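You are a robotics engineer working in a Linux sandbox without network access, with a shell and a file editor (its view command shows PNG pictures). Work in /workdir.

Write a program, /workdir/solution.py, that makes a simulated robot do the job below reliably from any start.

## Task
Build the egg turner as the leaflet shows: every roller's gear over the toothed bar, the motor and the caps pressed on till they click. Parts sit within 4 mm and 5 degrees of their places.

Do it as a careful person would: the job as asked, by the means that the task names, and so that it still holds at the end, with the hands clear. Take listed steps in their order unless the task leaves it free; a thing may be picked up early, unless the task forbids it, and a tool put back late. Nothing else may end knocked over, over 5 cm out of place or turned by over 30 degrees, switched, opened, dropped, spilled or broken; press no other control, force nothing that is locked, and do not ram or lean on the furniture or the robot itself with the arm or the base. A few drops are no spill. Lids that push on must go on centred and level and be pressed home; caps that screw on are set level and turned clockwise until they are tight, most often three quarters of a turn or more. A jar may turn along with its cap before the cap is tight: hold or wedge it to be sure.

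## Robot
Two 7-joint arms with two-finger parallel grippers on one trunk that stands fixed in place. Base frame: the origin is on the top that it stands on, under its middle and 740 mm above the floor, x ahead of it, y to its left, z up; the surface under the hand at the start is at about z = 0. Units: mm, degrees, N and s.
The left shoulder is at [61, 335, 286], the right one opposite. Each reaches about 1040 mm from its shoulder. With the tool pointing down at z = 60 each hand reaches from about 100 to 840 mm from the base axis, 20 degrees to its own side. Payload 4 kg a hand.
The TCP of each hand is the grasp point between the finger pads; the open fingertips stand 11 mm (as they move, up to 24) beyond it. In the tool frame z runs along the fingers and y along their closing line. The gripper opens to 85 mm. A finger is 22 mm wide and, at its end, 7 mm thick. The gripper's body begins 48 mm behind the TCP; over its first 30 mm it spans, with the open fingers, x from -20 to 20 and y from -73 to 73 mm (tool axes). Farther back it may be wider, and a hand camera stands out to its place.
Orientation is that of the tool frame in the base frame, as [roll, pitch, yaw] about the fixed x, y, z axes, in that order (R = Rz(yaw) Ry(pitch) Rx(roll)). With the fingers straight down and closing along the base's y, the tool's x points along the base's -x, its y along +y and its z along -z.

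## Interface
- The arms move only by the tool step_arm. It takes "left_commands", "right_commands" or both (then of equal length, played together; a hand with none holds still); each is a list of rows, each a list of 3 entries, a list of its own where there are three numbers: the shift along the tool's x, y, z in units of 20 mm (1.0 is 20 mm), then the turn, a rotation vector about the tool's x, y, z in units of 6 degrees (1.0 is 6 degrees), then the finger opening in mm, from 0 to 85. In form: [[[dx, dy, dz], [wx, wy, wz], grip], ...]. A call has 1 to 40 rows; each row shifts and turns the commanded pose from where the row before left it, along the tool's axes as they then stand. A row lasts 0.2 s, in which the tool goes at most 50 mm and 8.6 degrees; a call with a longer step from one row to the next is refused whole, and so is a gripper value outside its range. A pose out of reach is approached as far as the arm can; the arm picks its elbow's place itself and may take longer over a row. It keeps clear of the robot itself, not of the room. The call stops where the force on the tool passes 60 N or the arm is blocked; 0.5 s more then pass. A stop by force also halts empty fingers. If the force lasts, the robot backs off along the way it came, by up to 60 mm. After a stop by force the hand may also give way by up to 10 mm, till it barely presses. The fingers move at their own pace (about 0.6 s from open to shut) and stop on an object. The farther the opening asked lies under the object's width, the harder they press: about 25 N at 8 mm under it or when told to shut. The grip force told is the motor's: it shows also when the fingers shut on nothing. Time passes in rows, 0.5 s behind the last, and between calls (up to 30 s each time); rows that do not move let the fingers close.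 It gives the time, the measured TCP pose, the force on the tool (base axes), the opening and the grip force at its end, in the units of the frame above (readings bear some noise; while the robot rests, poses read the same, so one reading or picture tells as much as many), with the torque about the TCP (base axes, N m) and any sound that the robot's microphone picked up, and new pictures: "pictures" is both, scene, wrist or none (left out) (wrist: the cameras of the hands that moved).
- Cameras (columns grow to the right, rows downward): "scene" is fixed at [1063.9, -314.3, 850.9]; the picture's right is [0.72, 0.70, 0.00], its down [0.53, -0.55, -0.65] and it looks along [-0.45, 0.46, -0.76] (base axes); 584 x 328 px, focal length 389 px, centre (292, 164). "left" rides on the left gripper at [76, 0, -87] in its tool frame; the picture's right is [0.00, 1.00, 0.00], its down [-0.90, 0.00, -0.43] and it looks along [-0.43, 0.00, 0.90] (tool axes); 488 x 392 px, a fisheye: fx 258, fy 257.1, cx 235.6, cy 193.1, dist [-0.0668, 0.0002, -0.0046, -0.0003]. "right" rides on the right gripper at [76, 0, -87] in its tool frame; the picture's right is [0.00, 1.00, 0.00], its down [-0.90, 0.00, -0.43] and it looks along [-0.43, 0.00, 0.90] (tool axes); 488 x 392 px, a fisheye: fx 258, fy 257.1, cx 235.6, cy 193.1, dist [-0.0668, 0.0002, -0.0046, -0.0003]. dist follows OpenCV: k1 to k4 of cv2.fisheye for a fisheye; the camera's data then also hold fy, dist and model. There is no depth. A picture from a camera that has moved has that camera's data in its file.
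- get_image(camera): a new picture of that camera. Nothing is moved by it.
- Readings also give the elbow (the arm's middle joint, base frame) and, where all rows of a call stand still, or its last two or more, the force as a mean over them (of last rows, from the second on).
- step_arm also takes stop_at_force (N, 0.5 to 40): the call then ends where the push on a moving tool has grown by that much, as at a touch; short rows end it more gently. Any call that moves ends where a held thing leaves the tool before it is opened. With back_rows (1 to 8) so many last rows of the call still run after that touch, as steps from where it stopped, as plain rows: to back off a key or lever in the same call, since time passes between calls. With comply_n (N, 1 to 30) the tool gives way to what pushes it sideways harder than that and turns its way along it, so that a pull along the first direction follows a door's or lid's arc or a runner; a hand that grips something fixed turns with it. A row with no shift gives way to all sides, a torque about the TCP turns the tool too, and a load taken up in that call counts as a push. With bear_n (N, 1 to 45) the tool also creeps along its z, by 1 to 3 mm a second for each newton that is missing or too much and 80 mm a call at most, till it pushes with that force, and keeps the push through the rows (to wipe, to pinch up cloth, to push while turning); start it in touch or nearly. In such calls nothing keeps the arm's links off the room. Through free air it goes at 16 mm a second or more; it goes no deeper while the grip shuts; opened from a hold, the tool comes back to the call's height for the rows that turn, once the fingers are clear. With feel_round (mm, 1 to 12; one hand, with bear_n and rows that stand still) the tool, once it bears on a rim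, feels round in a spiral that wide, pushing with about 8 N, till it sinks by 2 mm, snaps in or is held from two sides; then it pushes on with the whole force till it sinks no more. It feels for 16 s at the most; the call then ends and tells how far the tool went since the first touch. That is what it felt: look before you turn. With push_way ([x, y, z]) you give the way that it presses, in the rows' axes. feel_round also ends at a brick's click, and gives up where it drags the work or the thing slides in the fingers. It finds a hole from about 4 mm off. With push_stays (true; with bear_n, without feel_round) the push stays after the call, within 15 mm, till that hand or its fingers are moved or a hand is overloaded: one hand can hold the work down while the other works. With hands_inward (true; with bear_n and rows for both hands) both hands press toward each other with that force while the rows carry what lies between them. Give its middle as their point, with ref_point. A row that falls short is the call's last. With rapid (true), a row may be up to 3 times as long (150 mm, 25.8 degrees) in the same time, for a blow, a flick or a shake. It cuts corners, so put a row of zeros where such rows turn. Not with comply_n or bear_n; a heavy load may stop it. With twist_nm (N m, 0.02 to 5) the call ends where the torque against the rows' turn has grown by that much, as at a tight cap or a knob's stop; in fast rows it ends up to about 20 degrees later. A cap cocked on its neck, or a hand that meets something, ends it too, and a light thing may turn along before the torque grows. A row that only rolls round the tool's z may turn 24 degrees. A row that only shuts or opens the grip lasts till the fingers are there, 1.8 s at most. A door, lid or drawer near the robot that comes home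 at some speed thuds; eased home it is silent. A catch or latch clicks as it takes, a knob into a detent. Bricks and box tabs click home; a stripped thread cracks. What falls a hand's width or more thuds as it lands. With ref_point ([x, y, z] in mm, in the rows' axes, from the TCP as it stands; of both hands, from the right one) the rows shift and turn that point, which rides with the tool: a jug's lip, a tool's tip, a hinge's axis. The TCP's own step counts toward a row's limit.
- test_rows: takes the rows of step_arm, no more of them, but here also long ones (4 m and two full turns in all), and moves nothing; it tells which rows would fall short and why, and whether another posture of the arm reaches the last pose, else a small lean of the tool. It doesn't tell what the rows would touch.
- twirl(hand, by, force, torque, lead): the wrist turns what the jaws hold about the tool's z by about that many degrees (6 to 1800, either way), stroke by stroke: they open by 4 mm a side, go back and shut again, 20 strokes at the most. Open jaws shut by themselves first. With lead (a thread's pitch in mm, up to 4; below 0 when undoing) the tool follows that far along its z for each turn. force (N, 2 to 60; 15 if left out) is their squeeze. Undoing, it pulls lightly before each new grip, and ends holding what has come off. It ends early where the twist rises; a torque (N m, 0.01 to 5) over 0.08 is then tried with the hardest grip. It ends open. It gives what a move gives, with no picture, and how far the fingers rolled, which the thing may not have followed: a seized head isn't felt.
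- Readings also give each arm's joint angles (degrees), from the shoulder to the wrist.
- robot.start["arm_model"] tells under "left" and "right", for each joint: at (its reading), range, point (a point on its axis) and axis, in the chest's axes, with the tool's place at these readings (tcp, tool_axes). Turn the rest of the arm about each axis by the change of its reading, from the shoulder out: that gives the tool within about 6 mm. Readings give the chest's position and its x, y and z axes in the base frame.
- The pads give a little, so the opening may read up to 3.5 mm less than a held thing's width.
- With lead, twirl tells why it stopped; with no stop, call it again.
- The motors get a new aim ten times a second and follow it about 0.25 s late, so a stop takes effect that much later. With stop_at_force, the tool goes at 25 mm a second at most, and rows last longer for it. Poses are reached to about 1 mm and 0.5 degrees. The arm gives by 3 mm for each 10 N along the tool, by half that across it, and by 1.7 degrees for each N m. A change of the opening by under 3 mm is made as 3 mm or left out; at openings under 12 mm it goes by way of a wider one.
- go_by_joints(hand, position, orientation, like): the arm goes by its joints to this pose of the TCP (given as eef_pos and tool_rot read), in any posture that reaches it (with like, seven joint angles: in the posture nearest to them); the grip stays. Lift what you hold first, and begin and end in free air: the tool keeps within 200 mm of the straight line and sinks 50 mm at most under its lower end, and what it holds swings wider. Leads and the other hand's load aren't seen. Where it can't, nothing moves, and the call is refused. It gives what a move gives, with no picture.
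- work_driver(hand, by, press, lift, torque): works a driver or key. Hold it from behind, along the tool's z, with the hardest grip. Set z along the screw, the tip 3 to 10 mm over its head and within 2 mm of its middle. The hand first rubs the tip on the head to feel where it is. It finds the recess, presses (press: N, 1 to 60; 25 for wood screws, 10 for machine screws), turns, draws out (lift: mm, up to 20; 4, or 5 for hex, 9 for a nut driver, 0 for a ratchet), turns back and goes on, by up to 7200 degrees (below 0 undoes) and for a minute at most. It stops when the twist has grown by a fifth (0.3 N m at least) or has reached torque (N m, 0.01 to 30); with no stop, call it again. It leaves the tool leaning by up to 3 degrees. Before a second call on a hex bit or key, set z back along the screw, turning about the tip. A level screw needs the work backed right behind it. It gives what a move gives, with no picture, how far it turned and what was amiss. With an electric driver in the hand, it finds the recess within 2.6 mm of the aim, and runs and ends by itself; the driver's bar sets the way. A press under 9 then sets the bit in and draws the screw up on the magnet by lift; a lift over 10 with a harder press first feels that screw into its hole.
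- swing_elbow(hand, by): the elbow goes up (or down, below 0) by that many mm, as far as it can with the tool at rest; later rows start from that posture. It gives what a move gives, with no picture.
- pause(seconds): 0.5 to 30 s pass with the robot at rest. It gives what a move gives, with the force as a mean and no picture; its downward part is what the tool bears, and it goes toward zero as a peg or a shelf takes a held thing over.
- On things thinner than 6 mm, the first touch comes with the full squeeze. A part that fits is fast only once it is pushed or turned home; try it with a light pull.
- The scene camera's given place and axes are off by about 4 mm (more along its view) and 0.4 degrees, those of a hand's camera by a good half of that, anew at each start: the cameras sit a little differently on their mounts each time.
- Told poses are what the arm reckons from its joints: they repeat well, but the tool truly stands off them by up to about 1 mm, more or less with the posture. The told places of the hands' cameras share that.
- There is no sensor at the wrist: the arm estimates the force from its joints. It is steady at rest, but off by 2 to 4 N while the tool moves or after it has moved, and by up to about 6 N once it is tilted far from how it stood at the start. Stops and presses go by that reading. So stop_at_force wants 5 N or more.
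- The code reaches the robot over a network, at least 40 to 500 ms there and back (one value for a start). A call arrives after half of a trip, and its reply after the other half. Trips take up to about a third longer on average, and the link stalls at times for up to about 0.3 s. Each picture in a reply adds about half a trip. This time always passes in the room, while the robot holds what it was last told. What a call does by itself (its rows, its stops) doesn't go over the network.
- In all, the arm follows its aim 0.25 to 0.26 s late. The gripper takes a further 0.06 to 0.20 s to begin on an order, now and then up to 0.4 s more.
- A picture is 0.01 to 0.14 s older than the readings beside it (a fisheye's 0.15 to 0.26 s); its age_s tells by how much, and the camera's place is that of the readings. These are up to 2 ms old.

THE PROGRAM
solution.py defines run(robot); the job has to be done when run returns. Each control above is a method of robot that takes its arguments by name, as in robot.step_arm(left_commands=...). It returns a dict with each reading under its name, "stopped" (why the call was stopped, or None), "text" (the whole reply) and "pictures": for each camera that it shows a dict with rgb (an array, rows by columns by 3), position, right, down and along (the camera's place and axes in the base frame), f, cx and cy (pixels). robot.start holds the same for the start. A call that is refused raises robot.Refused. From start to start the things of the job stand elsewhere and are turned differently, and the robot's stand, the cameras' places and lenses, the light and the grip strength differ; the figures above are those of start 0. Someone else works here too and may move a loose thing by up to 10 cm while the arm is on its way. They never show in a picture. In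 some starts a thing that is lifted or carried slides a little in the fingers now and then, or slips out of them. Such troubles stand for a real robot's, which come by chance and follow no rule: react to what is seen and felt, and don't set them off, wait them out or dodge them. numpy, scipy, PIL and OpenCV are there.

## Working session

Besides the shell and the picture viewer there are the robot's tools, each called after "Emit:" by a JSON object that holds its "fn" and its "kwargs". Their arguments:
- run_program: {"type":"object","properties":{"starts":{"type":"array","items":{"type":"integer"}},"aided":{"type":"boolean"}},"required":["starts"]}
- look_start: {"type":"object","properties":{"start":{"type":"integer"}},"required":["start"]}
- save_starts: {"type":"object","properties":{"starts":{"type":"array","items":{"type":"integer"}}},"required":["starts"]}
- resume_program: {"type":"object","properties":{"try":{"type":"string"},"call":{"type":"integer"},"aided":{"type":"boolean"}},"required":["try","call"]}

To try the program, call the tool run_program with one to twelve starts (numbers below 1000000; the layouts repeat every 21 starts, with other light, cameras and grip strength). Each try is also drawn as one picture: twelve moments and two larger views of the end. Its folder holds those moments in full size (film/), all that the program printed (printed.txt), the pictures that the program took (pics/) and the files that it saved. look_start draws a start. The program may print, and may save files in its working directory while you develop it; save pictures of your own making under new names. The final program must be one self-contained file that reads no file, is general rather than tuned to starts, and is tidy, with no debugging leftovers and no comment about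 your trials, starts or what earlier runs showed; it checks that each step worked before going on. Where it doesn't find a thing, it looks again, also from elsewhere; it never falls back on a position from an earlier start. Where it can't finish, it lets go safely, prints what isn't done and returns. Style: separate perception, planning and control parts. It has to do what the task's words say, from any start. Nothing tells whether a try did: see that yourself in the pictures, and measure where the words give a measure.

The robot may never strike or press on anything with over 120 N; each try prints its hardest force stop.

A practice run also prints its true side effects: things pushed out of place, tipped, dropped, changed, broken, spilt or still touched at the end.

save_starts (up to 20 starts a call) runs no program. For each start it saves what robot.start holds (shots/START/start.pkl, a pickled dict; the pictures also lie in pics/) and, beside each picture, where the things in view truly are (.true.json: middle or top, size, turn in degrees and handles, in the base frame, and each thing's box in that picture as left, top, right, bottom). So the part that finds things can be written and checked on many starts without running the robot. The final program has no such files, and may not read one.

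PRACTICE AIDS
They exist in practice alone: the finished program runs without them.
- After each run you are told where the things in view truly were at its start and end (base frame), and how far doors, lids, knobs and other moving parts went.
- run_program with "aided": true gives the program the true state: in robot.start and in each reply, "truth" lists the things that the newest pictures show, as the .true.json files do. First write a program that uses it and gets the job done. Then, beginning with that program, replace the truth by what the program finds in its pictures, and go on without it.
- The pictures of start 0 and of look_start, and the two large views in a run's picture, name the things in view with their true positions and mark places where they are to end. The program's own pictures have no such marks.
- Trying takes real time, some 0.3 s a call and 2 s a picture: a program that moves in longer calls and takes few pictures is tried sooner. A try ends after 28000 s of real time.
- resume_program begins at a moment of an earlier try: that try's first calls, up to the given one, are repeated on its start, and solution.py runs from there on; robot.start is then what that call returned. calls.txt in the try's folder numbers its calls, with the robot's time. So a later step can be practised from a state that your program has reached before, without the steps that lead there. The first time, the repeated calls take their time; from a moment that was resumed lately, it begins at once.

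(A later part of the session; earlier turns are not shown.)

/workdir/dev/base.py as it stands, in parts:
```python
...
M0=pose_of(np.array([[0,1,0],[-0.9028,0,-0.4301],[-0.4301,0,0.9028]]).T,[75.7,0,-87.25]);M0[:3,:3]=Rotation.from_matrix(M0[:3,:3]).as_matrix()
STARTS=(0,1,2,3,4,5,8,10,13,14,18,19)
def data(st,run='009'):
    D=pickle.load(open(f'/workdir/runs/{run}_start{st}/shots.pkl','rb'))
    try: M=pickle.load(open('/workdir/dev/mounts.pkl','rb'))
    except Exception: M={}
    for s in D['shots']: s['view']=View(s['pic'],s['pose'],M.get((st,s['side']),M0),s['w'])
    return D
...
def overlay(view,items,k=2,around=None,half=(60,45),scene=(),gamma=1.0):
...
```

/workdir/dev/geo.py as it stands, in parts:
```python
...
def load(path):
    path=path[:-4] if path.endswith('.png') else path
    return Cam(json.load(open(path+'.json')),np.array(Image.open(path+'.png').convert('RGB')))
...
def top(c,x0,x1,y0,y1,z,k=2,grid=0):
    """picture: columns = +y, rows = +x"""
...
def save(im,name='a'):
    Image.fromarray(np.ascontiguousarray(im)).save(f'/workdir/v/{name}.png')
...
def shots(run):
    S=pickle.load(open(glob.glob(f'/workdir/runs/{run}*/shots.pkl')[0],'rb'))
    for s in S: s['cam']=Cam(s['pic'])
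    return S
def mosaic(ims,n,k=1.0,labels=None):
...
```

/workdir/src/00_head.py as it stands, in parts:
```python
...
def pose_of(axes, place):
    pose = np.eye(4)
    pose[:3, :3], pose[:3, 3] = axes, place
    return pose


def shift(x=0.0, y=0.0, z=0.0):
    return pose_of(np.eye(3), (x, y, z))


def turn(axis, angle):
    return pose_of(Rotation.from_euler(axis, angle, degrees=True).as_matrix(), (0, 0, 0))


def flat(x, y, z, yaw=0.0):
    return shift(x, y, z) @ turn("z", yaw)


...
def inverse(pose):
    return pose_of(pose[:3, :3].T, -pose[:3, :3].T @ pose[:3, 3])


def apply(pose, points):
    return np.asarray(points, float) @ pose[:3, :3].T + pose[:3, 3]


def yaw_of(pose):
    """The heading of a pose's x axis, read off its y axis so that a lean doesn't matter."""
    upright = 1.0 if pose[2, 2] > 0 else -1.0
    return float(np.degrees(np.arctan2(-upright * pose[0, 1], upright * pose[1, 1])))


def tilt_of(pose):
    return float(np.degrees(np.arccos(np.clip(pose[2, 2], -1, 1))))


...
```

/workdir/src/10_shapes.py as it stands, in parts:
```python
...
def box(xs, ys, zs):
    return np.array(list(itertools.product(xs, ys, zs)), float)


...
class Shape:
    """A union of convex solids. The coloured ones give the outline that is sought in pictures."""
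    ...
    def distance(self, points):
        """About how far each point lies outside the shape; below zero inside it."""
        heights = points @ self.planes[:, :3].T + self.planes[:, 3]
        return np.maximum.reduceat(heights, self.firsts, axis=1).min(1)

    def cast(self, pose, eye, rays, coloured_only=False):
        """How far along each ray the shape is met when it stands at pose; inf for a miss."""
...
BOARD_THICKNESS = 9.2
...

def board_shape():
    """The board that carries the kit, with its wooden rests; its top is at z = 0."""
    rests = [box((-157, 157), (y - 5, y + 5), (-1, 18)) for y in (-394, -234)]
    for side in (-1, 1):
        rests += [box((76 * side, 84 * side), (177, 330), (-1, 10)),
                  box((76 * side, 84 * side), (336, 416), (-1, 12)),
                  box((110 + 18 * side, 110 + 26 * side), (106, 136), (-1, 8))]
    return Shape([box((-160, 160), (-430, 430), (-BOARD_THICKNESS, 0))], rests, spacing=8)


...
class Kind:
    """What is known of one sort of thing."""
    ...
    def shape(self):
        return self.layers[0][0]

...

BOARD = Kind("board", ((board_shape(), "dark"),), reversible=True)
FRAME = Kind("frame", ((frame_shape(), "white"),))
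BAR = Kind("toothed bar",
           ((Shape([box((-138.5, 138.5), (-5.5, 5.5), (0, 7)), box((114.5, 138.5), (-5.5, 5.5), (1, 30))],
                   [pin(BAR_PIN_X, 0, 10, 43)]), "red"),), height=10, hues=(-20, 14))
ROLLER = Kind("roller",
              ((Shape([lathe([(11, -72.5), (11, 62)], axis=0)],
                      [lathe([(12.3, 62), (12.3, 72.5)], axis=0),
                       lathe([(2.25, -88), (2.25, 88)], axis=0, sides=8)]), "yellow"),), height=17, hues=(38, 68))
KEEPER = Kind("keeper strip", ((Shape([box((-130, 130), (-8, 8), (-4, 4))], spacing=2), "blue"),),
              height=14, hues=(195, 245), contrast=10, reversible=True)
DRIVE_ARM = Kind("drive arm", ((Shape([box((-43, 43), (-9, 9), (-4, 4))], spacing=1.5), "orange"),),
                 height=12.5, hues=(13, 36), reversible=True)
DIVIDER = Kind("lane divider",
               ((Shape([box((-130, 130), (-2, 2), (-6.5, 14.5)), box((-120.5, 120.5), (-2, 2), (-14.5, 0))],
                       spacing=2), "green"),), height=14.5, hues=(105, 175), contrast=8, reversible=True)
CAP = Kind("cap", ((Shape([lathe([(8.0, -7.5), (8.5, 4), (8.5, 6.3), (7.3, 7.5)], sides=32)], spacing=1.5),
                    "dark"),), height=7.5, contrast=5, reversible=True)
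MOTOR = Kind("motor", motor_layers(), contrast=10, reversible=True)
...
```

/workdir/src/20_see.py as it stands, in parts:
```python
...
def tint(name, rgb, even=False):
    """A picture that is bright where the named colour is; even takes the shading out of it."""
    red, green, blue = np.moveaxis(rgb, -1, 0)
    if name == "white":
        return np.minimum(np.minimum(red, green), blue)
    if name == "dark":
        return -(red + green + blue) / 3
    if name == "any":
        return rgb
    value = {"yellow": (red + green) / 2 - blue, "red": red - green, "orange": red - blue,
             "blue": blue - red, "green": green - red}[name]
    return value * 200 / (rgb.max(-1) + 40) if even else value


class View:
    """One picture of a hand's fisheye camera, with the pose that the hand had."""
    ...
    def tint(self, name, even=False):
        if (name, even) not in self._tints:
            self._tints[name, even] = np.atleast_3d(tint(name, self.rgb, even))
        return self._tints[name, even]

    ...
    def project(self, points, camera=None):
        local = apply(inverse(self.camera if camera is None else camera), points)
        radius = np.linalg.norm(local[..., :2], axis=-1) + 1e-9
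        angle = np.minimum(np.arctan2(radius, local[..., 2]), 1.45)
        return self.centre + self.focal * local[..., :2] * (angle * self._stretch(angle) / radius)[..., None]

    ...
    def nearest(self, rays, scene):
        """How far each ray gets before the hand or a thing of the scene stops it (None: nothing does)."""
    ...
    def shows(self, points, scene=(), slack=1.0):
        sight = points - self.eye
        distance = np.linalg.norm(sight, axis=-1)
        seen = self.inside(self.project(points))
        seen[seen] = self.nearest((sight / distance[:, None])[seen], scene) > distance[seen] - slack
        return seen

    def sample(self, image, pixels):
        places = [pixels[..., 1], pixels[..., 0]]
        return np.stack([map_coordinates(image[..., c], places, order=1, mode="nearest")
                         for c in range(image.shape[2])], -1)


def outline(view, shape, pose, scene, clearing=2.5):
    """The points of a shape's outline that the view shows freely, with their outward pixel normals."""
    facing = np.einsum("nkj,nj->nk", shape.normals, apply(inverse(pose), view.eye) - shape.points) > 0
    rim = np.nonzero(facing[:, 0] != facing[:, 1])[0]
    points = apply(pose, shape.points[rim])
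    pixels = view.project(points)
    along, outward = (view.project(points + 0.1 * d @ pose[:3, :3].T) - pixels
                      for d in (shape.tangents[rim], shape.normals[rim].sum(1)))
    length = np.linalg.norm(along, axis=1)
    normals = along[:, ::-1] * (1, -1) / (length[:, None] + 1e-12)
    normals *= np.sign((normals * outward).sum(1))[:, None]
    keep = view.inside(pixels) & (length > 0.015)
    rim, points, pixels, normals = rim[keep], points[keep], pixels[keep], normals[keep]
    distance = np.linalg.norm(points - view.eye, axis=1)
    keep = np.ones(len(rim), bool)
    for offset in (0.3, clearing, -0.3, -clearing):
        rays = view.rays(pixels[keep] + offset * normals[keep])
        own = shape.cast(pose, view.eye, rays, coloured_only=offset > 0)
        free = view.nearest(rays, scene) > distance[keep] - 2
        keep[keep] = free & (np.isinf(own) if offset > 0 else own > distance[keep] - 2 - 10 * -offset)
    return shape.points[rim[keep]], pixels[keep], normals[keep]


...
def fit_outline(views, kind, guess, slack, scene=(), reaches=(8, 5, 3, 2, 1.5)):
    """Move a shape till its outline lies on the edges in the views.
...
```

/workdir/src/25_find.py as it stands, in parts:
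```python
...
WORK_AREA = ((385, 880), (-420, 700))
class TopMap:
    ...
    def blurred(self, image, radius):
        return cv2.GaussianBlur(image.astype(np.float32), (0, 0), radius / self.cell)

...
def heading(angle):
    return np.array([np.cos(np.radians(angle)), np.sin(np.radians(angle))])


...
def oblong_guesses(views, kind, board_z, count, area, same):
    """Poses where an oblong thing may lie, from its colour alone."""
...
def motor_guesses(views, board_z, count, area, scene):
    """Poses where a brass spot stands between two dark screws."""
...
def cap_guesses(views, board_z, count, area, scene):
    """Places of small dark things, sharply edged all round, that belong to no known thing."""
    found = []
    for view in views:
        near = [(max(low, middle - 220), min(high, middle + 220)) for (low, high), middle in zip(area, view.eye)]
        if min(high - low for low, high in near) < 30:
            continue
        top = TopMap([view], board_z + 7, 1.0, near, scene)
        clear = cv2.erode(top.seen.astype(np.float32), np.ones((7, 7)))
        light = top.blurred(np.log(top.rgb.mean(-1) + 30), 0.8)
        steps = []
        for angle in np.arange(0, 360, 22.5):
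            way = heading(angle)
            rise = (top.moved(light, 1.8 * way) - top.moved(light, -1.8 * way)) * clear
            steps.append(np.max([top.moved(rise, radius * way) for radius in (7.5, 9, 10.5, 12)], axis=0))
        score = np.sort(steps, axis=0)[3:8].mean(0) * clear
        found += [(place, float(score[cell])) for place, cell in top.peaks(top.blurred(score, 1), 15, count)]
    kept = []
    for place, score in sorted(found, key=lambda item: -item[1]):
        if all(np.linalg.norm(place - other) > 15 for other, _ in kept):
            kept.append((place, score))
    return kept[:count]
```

```bash
cd /workdir; cat > dev/t.py <<'E'
from base import *
ims=[]
def profile(v,T):
    up=apply(inverse(T),v.eye);a=np.arctan2(up[1],up[0]);z=np.arange(-9,9.1,.5);A=a+np.radians(np.arange(-50,51,10))
    p=np.stack(np.broadcast_arrays(8.2*np.cos(A)[:,None],8.2*np.sin(A)[:,None],z),-1)
    return np.log(v.sample(v.rgb,v.project(apply(T,p))).mean(-1)+10).mean(0)
for st in (21,2,3,5,8,10,14,16):
    D=pickle.load(open(f'/workdir/runs/008_start{st}/shots.pkl','rb'));S=[s for s in D['shots'] if s['tag']=='cap']
    for a,b in zip(S[::2],S[1::2]):
        V=[View(s['pic'],s['pose'],M0,s['w']) for s in (a,b)];c=np.array(a['cap']['centre'])
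        g=cap_guesses(V[:1],9.3,1,((c[0]-40,c[0]+40),(c[1]-40,c[1]+40)),())
        p=g[0][0]-[0,0,4]
        up=fit_outline(V,CAP,flat(*p),[5,5,5,.01,.01,.01],reaches=(5,3,2,1.5))
        L=[fit_outline(V,CAP,flat(*p,yaw)@turn('y',90),[5,5,5,15,.01,.01],reaches=(5,3,2,1.5)) for yaw in range(0,180,30)]
        l=max(L,key=lambda f:f.support)
        print(st,c,'g%.2f'%g[0][1],'up %.2f'%up.support,up.pose[:3,3].round(0),'ly %.2f'%l.support,l.pose[:3,3].round(0),np.degrees(np.arctan2(l.pose[1,2],l.pose[0,2])).round(), '<<<' if l.support>up.support else '')
        if l.support>up.support:
            print('   ',(10*(profile(V[0],l.pose)-profile(V[0],l.pose).min())).round().astype(int))
            ims+=[overlay(v,[(CAP.shape,l.pose)],6,l.pose[:3,3],(18,18),gamma=.6) for v in V]
save(mosaic(ims,8))
E
cd dev; python t.py
```

```text
21 [757.  59.   8.] g0.34 up 0.62 [760.  58.   9.] ly 1.00 [760.  58.   9.] 176.0 <<<
    [7 7 7 5 2 1 1 2 2 2 1 0 0 1 1 2 2 2 2 2 2 2 2 3 3 3 3 3 3 3 3 2 3 4 6 6 6]
21 [758. 156.   8.] g0.39 up 0.58 [761. 156.   9.] ly 1.00 [761. 156.   9.] -3.0 <<<
    [7 7 6 5 3 3 3 3 3 3 3 3 2 2 2 2 2 2 2 2 2 1 1 1 0 0 1 2 2 2 1 1 3 5 7 8 8]
21 [662. -22.  17.] g0.11 up 0.84 [663. -24.  17.] ly 0.49 [664. -25.  13.] 155.0 
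21 [609. -22.  17.] g0.18 up 0.30 [575.  18.  18.] ly 0.32 [578.  19.  13.] 7.0 <<<
    [0 0 0 0 0 0 0 0 0 0 1 1 1 1 1 1 1 1 1 1 1 1 1 1 1 2 2 2 2 3 3 3 3 3 3 3 4]
2 [749. 200.   8.] g0.31 up 0.82 [747. 201.   8.] ly 0.63 [746. 201.  11.] 83.0 
2 [736.  70.  17.] g0.15 up 0.23 [700. 106.  13.] ly 0.34 [700. 107.  13.] 160.0 <<<
    [ 0  0  1  2  4  4  5  4  4  5  5  6  7  8  8  8  8 10 12 14 15 16 16 17 16 16 16 16 16 16 16 16 16 16 16 17 17]
2 [716. 156.  17.] g0.18 up 0.76 [746. 200.   8.] ly 0.65 [745. 200.  12.] 88.0 
2 [767.   3.   8.] g0.41 up 0.53 [765.   4.   5.] ly 0.64 [764.   5.  11.] 1.0 <<<
    [7 6 3 1 2 3 3 3 3 3 3 3 3 2 2 2 1 1 1 1 1 1 1 0 0 1 2 3 2 1 1 2 5 7 7 6 5]
3 [780. 156.  17.] g0.12 up 0.77 [781. 156.  16.] ly 0.45 [783. 155.  12.] 0.0 
3 [759. 292.  17.] g0.13 up 0.75 [759. 292.  16.] ly 0.42 [760. 292.  14.] 134.0 
3 [765. -63.  17.] g0.17 up 0.29 [780. -31.   3.] ly 0.33 [780. -35.  10.] 114.0 <<<
    [5 5 5 5 5 4 4 4 4 4 3 3 3 2 2 2 1 1 1 1 0 0 0 1 0 0 1 2 3 3 3 4 6 7 9 9 9]
3 [723. -20.  17.] g0.10 up 0.87 [722. -20.  17.] ly 0.46 [721. -20.  20.] 34.0 
5 [719.  18.  17.] g0.11 up 0.82 [722.  18.  18.] ly 0.43 [722.  17.  15.] 117.0 
5 [ 749. -309.    8.] g0.28 up 0.92 [ 750. -310.    8.] ly 0.49 [ 750. -310.    9.] 1.0 
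5 [659. -58.  17.] g0.14 up 0.81 [660. -59.  18.] ly 0.48 [661. -59.  15.] 149.0 
5 [723. -26.  17.] g0.12 up 0.71 [724. -27.  18.] ly 0.48 [725. -27.  15.] 146.0 
8 [717. 123.  17.] g0.11 up 0.68 [717. 121.  17.] ly 0.43 [722. 119.   5.] 157.0 
8 [722. 349.  17.] g0.15 up 0.27 [727. 343.  13.] ly 0.27 [730. 341.  11.] 90.0 <<<
    [2 2 2 1 1 1 1 1 1 1 1 1 1 0 0 0 0 0 0 0 0 0 0 0 0 0 1 1 1 1 1 1 1 2 2 2 2]
8 [748. 257.   8.] g0.30 up 0.50 [748. 255.  10.] ly 0.79 [748. 255.  10.] -179.0 <<<
    [8 8 6 4 2 1 2 2 3 2 1 0 0 1 1 1 1 1 2 2 2 3 3 3 3 3 3 3 3 3 2 2 2 3 4 5 5]
8 [698. 174.  17.] g0.11 up 0.80 [698. 172.  18.] ly 0.46 [699. 172.  16.] -0.0 
10 [751. 182.   8.] g0.38 up 0.50 [747. 184.  13.] ly 0.73 [747. 184.  15.] -1.0 <<<
    [10 10  9  7  3  0  0  0  0  0  1  3  5  6  6  6  6  6  6  6  5  5  5  4  4  4  3  3  3  3  2  2  2  4  5  5  4]
10 [709. 235.  17.] g0.16 up 0.94 [708. 237.  16.] ly 0.51 [708. 236.  13.] 121.0 
10 [739. -10.  17.] g0.16 up 0.85 [737. -10.  18.] ly 0.55 [738. -10.  16.] 37.0 
10 [635. -22.  17.] g0.15 up 0.58 [636. -20.   9.] ly 0.48 [637. -21.  11.] 80.0 
14 [761. 224.   8.] g0.39 up 0.51 [761. 223.   8.] ly 1.00 [761. 223.   9.] -3.0 <<<
    [7 6 6 5 3 2 1 1 1 1 1 1 1 1 1 1 1 2 2 2 2 1 1 1 0 0 0 1 1 1 2 3 4 6 7 7 7]
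14 [751. 375.   8.] g0.39 up 0.44 [751. 374.  10.] ly 0.86 [752. 374.   9.] 40.0 <<<
    [2 1 1 0 0 0 1 1 2 2 2 2 2 2 2 2 2 2 2 2 2 2 2 2 2 1 1 1 1 1 1 3 5 7 8 9 9]
14 [588.  -4.  17.] g0.15 up 0.19 [580.  21.  18.] ly 0.41 [581.  22.  14.] 85.0 <<<
    [ 4  4  3  3  3  2  2  1  1  0  0  1  3  6  9 11 12 13 13 13 14 14 14 14 14 14 14 14 14 15 15 16 17 18 18 18 18]
14 [630.  -7.  17.] g0.15 up 0.21 [610.  21.   9.] ly 0.27 [609.  18.  14.] 89.0 <<<
    [ 5  5  5  5  4  4  4  4  3  3  3  2  2  2  1  1  1  0  0  0  2  5  7  9  9  9  9  9 10 10 10 11 12 14 15 15 15]
16 [774.  18.  17.] g0.12 up 0.40 [781.  20.   7.] ly 0.41 [780.  20.   7.] 155.0 <<<
    [2 2 2 2 2 2 2 2 1 1 1 0 0 0 0 0 0 0 1 1 1 1 1 1 1 1 2 2 2 2 3 3 3 4 4 5 5]
16 [738. 120.  17.] g0.11 up 0.21 [720. 159.  17.] ly 0.30 [720. 162.  13.] -2.0 <<<
    [2 3 3 3 2 2 2 2 2 2 2 2 2 2 1 1 1 1 1 1 1 1 1 1 0 0 0 0 0 0 0 0 0 0 0 0 0]
16 [786. 211.  17.] g0.12 up 0.87 [787. 214.  16.] ly 0.45 [788. 214.  15.] 6.0 
16 [786. 367.  17.] g0.15 up 0.84 [786. 371.  18.] ly 0.47 [787. 371.  17.] 30.0 
```

View /workdir/v/a.png

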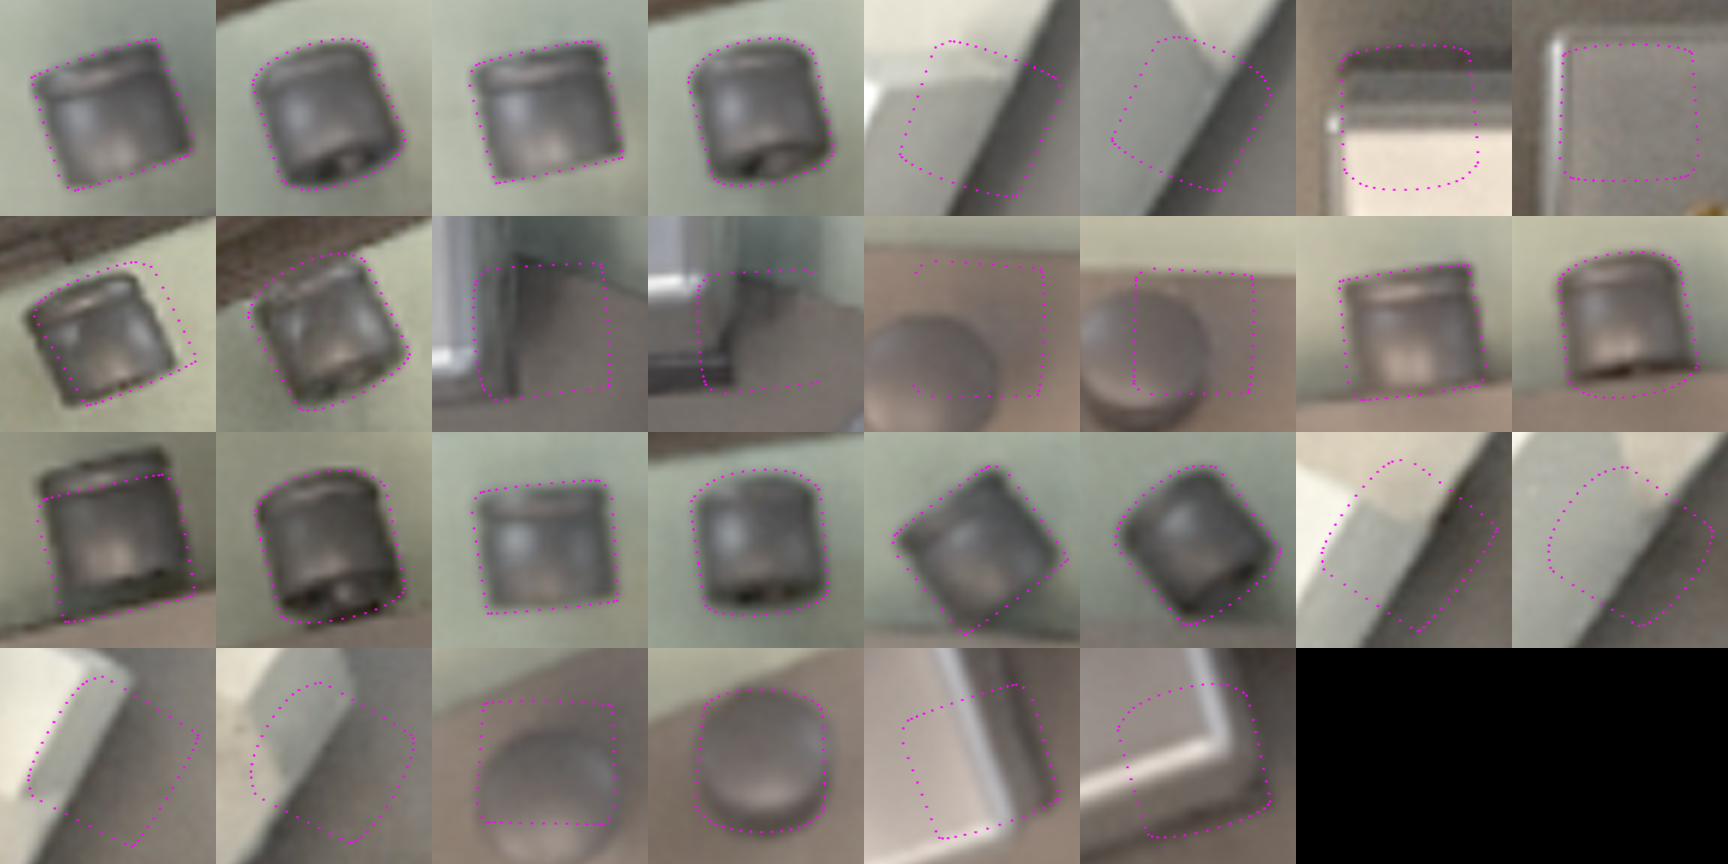

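```bash
cd /workdir; python - <<'E'
s=open('/workdir/src/20_see.py').read()
s=s.replace('''    if name == "any":
''','''    if name == "soot":
        return blue - 2 * red
    if name == "any":
''')
s=s.replace('''        own = shape.cast(pose, view.eye, rays, coloured_only=offset > 0)
        free = view.nearest(rays, scene) > distance[keep] - 2
        keep[keep] = free & (np.isinf(own) if offset > 0 else own > distance[keep] - 2 - 10 * -offset)
''','''        own, other = shape.cast(pose, view.eye, rays, coloured_only=offset > 0), view.nearest(rays, scene)
        if offset > 0:
            keep[keep] = (other > distance[keep] - 2) & (own >= other)
        else:
            keep[keep] = (other > np.minimum(own, distance[keep]) - 2) & (own > distance[keep] - 2 + 10 * offset)
''')
open('/workdir/src/20_see.py','w').write(s)
s=open('/workdir/src/10_shapes.py').read()
s=s.replace('''def board_shape():
    """The board that carries the kit, with its wooden rests; its top is at z = 0."""
''','''def wooden_rests():
    """The racks on the board that carries the kit; the board's top is at z = 0."""
''').replace('''    return Shape([box((-160, 160), (-430, 430), (-BOARD_THICKNESS, 0))], rests, spacing=8)
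''','''    return rests
''').replace('''BOARD = Kind("board", ((board_shape(), "dark"),), reversible=True)
''','''RESTS = Shape(wooden_rests(), spacing=10)
BOARD = Kind("board", ((Shape([box((-160, 160), (-430, 430), (-BOARD_THICKNESS, 0))], spacing=8), "dark"),),
             reversible=True)
''').replace('''[(8.0, -7.5), (8.5, 4), (8.5, 6.3), (7.3, 7.5)], sides=32)], spacing=1.5),
                    "dark"),), height=7.5, contrast=5, reversible=True)''','''[(7.6, -7.5), (8.5, 4), (8.5, 6.5), (7.5, 7.5)], sides=32)], spacing=1.5),
                    "soot"),), height=7.5, contrast=6, reversible=True)''')
open('/workdir/src/10_shapes.py','w').write(s)
s=open('/workdir/src/25_find.py').read()
s=s.replace("light = top.blurred(np.log(top.rgb.mean(-1) + 30), 0.8)","light = top.blurred(np.log(np.maximum(-tint(\"soot\", top.rgb), 0) + 40), 0.8)")
open('/workdir/src/25_find.py','w').write(s)
E
cat > src/28_world.py <<'E'
# ======================================================================================
# Perception: what is where
# ======================================================================================

@dataclasses.dataclass(eq=False)
class Thing:
    kind: Kind
    pose: np.ndarray            # in the base frame; once fitted, in the frame's own coordinates
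    examined: bool = False      # whether a close look has shown how it lies


class World:
    """The board, the frame, the loose parts and the parts that sit in the frame."""

    def __init__(self):
        self.board = self.frame = None
        self.loose, self.fitted = [], []

    @property
    def level(self):
        """The height of the board's top."""
        return BOARD_THICKNESS if self.frame is None else self.frame[2, 3]

    def scene(self, without=None, kind=None):
        """The shapes and poses of what stands on the board, or of one kind of it."""
        things = [(t, t.pose) for t in self.loose] + [(t, self.frame @ t.pose) for t in self.fitted]
        scene = [(t.kind.shape, pose) for t, pose in things if t is not without and kind in (None, t.kind)]
        if kind is None and self.frame is not None and without is not FRAME:
            scene.append((FRAME.shape, self.frame))
        if kind is None and self.board is not None:
            scene.append((RESTS, self.board))
        return scene

    def obstacles(self, without=None):
        table = (TABLE_SHAPE, shift(z=self.level - BOARD_THICKNESS))
        return self.scene(without) + [(BOARD.shape, self.board), table]

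    def ground(self, places, without=None):
        """The height of whatever lies at these (x, y) places."""
        obstacles, down = self.obstacles(without), np.array([[0.0, 0.0, -1.0]])
        return np.array([200 - min(shape.cast(pose, np.r_[place[:2], 200], down)[0] for shape, pose in obstacles)
                         for place in places])


def area_round(place, radius):
    return tuple((max(low, middle - radius), min(high, middle + radius))
                 for (low, high), middle in zip(WORK_AREA, place))


def brightness(views, pose, points):
    """The mean brightness that the views show at some points of a thing; nan if none shows them."""
    points, seen = apply(pose, points), []
    for view in views:
        seen += list(view.sample(view.rgb, view.project(points[view.shows(points)])).mean(-1))
    return np.mean(seen) if seen else np.nan


def gear_first(views, pose):
    """Of a roller's two ways round, the one whose gear looks the darker."""
    other = pose @ flat(-10.5, 0, 0, 180)
    gear = [(x, y, 11.5) for x in (65, 67, 69) for y in (-4, 0, 4)]
    return other if brightness(views, other, gear) < brightness(views, pose, gear) else pose


def closed_end_first(views, pose):
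    """Of a lying cap's two ways round, the one that has the groove under its head."""
    def groove(candidate):
        angles = np.radians(np.arange(-40, 41, 10))
        rings = [[(-8.2 * np.cos(a), 8.2 * np.sin(a), z) for a in angles] for z in (1.3, 3.3, 5.0)]
        before, middle, head = (np.log(brightness(views, candidate, ring) + 10) for ring in rings)
        return before + head - 2 * middle

    other = pose @ turn("x", 180)
    return other if groove(other) > groove(pose) else pose


def hole_up(views, pose):
    """Whether a standing cap shows its hole."""
    rings = [[(*(radius * heading(a)), 7.5) for a in range(0, 360, 30)] for radius in (1.5, 5.5)]
    return brightness(views, pose, rings[0]) < 0.6 * brightness(views, pose, rings[1])


def resting(world, kind, pose, eye, without):
    """The pose moved along the line of sight to where it would lie on what is below it."""
    length = kind.shape.high[0] if kind not in (CAP, MOTOR) else 0.0
    along = np.linspace(-length, length, 27 if length else 1)
    lowest = -apply(pose_of(pose[:3, :3], (0, 0, 0)), kind.shape.corners)[:, 2].min()
    sight, pitch = (pose[:3, 3] - eye) / (pose[2, 3] - eye[2]), 0.0
    for _ in range(2):
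        ground = world.ground(apply(pose, np.outer(along, (1, 0, 0))), without)
        pitches = np.linspace(-20, 20, 81) if length else np.zeros(1)
        heights = (ground + np.outer(np.tan(np.radians(pitches)), along)).max(1) + 1e-3 * np.abs(pitches)
        pitch = pitches[heights.argmin()]
        pose = shift(*(sight * (heights.min() + lowest - pose[2, 3]))) @ pose
    return pose @ turn("y", pitch)


def best_of(fits):
    return max(fits, key=lambda fit: fit.support * min(1.0, fit.seen / 20))


def fit_cap(views, world, place, without=None):
    """Fit a cap near a place: standing, upside down or lying on its side."""
    scene, eye = world.scene(without), views[-1].eye
    standing = fit_outline(views, CAP, resting(world, CAP, flat(*place), eye, without),
                           (5, 5, 1, 0.01, 0.01, 0.01), scene, (5, 3, 2, 1.5))
    middle = resting(world, CAP, flat(*place) @ turn("y", 90), eye, without)[:3, 3]
    lying = best_of([fit_outline(views, CAP, flat(*middle, yaw) @ turn("y", 90), (1, 5, 5, 15, 0.01, 0.01),
                                 scene, (5, 3, 2, 1.5)) for yaw in range(0, 180, 30)])
    if lying.support > standing.support + 0.05:
        return dataclasses.replace(lying, pose=closed_end_first(views, lying.pose))
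    if hole_up(views, standing.pose):
        return dataclasses.replace(standing, pose=standing.pose @ turn("y", 180))
    return standing


def fit_loose(views, world, kind, guesses, without=None, tilting=3.0):
    """The best fit of a loose part, begun from each guess."""
    if kind is CAP:
        return best_of([fit_cap(views, world, guess[:3, 3], without) for guess in guesses])
    slack = (6, 6, 2, 8, 8, 8) if kind is MOTOR else (10, 10, 4, 0.1, tilting, 5)
    reaches = (5, 4, 3, 2, 1.5) if kind is MOTOR else (8, 5, 3, 2, 1.5)
    fit = best_of([fit_outline(views, kind, guess, slack, world.scene(without), reaches) for guess in guesses])
    return dataclasses.replace(fit, pose=gear_first(views, fit.pose)) if kind is ROLLER else fit


def convincing(fit):
    return fit.support > 0.55 and fit.seen >= 20


def search(views, world, kind, count, area=WORK_AREA, without=None):
    """Fits of up to count parts of a kind that aren't yet known, the likeliest first."""
    scene, found = world.scene(without), []
    if kind is CAP:
        groups = [[flat(*place)] for place, _ in cap_guesses(views, world.level, count + 4, area, scene)]
    elif kind is MOTOR:
        groups = [[pose @ turn("z", yaw) for yaw in (0, 45, 90, 135)]
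                  for pose, in motor_guesses(views, world.level, 3, area, scene)]
    else:
        groups = oblong_guesses(views, kind, world.level, count + 1, area, world.scene(without, kind))
    for guesses in groups:
        eye = min((view.eye for view in views), key=lambda e: np.linalg.norm(e - guesses[0][:3, 3]))
        near = [view for view in views if np.linalg.norm((view.eye - guesses[0][:3, 3])[:2]) < 0.9 * view.eye[2]]
        fit = fit_loose(near or views, world, kind, guesses, without, tilting=0.3)
        if fit.support < 0.75 and kind is not CAP:
            fallen = [resting(world, kind, guess, eye, without) for guess in guesses]
            fit = best_of([fit, fit_loose(near or views, world, kind, fallen, without)])
        others = [pose for _, pose in world.scene(without, kind)] + [other.pose for other in found]
        if convincing(fit) and all(np.linalg.norm(fit.pose[:3, 3] - pose[:3, 3]) > 12 for pose in others):
            found.append(fit)
        if len(found) == count:
            break
    return found


def refind(views, world, thing):
    """A loose part's fit where it was last seen, or near there; None if the views don't show it."""
    fit = fit_loose(views, world, thing.kind, [thing.pose], thing)
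    if fit.support > 0.75 and convincing(fit):
        return fit
    radius = 40 if thing.kind is CAP else 130 + thing.kind.shape.high[0]
    fit = best_of([fit] + search(views, world, thing.kind, 1, area_round(thing.pose[:3, 3], radius), thing))
    return fit if convincing(fit) else None


def find_base(views, world, kind):
    """The pose of the frame or of the board, or None."""
    last = world.frame if kind is FRAME else world.board
    guesses = [] if last is None else [last]
    guesses += oblong_guesses(views, kind, world.level, 1, WORK_AREA, ())[0]
    slack = (15, 15, 3 if kind is FRAME else 0.01, 0.01, 0.01, 5)
    fits = []
    for guess in guesses:
        fitted = [(thing.kind.shape, guess @ thing.pose) for thing in world.fitted]
        fits.append(fit_outline(views, kind, guess, slack, fitted if kind is FRAME else world.scene(),
                                (12, 8, 5, 3, 2, 1.5)))
    return best_of(fits).pose if convincing(best_of(fits)) else None


def track_frame(views, world, held=()):
    """The frame's pose if it still stands about where it stood, else None."""
    fit = fit_outline(views, FRAME, world.frame, (3, 3, 0.3, 0.01, 0.01, 1.5), world.scene(FRAME) + list(held),
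                      (4, 2, 1.5))
    return fit.pose if convincing(fit) else None


def fit_held(view, kind, expected):
    """How a part sits between the pads, which fix all but its slide and pitch along them."""
    sideways = int(np.argmax(np.abs(expected[1, :3])))
    slack = np.array([3.0, 3.0, 3.0, 0.3, 0.3, 0.3])
    slack[int(np.argmax(np.abs(expected[2, :3])))] = 1.0
    slack[sideways], slack[3 + sideways] = 0.3, 2.0
    if kind is CAP:
        kind = dataclasses.replace(kind, layers=((kind.shape, "any"),), contrast=15)
    fit = fit_outline([view], kind, view.hand @ expected, slack, (), (5, 3, 2, 1.5))
    if fit.support < 0.7:
        slack[slack >= 1] *= 3
        slides = [shift(z=20) @ turn("y", pitch) @ shift(x, 0, z - 20) @ expected
                  for pitch in (0, -8, 8, -20, 20) for x, z in ((0, 0), (0, 5), (-7, 0), (7, 0))]
        wide = best_of([fit_outline([view], kind, view.hand @ slid, slack, (), (8, 5, 3, 2, 1.5)) for slid in slides])
        fit = wide if wide.support > fit.support + 0.1 else fit
    return dataclasses.replace(fit, pose=inverse(view.hand) @ fit.pose)


E
python - <<'E'
s=open('/workdir/src/10_shapes.py').read()
s=s.replace('RESTS = Shape(','TABLE_SHAPE = Shape([box((0, 1200), (-1000, 1000), (-50, 0))], spacing=500)\nRESTS = Shape(')
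open('/workdir/src/10_shapes.py','w').write(s)
E
cat > dev/t.py <<'E'
from base import *
W={}
for st in STARTS[:12]:
    D=data(st);V=[s['view'] for s in D['shots'] if s['tag']=='over'];t0=time.time();w=World()
    w.frame=find_base(V,w,FRAME);w.board=find_base(V,w,BOARD);out=[]
    for kind,n in ((BAR,1),(ROLLER,6),(KEEPER,2),(DIVIDER,2),(DRIVE_ARM,1),(MOTOR,1),(CAP,4)):
        F=search(V,w,kind,n);w.loose+=[Thing(kind,f.pose) for f in F]
        out.append(kind.name[:3]+' '+' '.join('%.0f'%(100*f.support) for f in F))
        if kind in(ROLLER,BAR): out[-1]+=' y%.0f'%max(yaw_of(f.pose)%360 for f in F)
    tc=np.array([t['centre'] for t in D['truth'] if t['name']=='push cap'])
    print(st,'|'.join(out),[(round(np.linalg.norm(tc-f.pose[:3,3],axis=1).min()),round(tilt_of(f.pose))) for f in F],'%.0fs'%(time.time()-t0))
    W[st]=(w.frame,w.board,[(t.kind.name,t.pose) for t in w.loose])
pickle.dump(W,open('worlds.pkl','wb'))
E
cd dev; python t.py
```

```text
0 too 97 y180|rol 99 97 99 100 100 98 y270|kee 100 99|lan 96 99|dri 94|mot 76|cap 99 94 73 74 [(1, 90), (1, 90), (1, 0), (1, 0)] 20s
1 too 98 y180|rol 99 97 99 98 99 100 y270|kee 100 99|lan 95 90|dri 93|mot 77|cap 97 100 98 97 [(1, 0), (1, 0), (1, 0), (1, 0)] 20s
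2 too 99 y180|rol 100 100 100 100 100 100 y270|kee 100 99|lan 98 99|dri 97|mot 76|cap 99 98 93 94 [(1, 0), (1, 0), (1, 0), (1, 90)] 20s
3 too 99 y180|rol 100 100 100 100 100 100 y270|kee 99 91|lan 97 99|dri 99|mot 74|cap 100 97 64 78 [(1, 0), (0, 0), (356, 90), (331, 0)] 20s
4 too 98 y180|rol 100 100 100 100 100 100 y270|kee 100 99|lan 99 91|dri 100|mot 76|cap 90 92 82 72 [(0, 0), (1, 0), (1, 0), (0, 0)] 19s
5 too 98 y180|rol 100 100 100 99 99 100 y270|kee 100 99|lan 99 99|dri 98|mot 75|cap 100 95 90 83 [(1, 0), (0, 0), (0, 0), (1, 0)] 20s
8 too 98 y180|rol 100 100 99 94 100 100 y270|kee 98 98|lan 97 96|dri 95|mot 77|cap 94 88 99 88 [(2, 90), (1, 0), (1, 0), (2, 0)] 19s
10 too 99 y180|rol 99 99 100 100 99 98 y270|kee 100 97|lan 98 84|dri 98|mot 57|cap 98 100 100 100 [(1, 90), (1, 0), (1, 0), (1, 0)] 20s
13 too 100 y180|rol 100 99 100 98 96 94 y270|kee 100 100|lan 98 96|dri 95|mot 84|cap 97 97 94 99 [(1, 0), (1, 0), (1, 0), (1, 0)] 20s
14 too 98 y180|rol 100 100 100 100 100 100 y270|kee 98 98|lan 97 93|dri 98|mot 76|cap 100 100 93 79 [(1, 90), (2, 90), (0, 0), (1, 0)] 19s
18 too 100 y180|rol 100 100 100 100 100 100 y270|kee 100 100|lan 98 89|dri 97|mot 74|cap 100 81 92 91 [(1, 90), (1, 0), (1, 0), (1, 0)] 20s
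19 too 99 y180|rol 100 100 100 100 100 100 y270|kee 100 99|lan 99 99|dri 99|mot 78|cap 85 93 96 81 [(1, 0), (1, 0), (1, 0), (1, 0)] 20s
```

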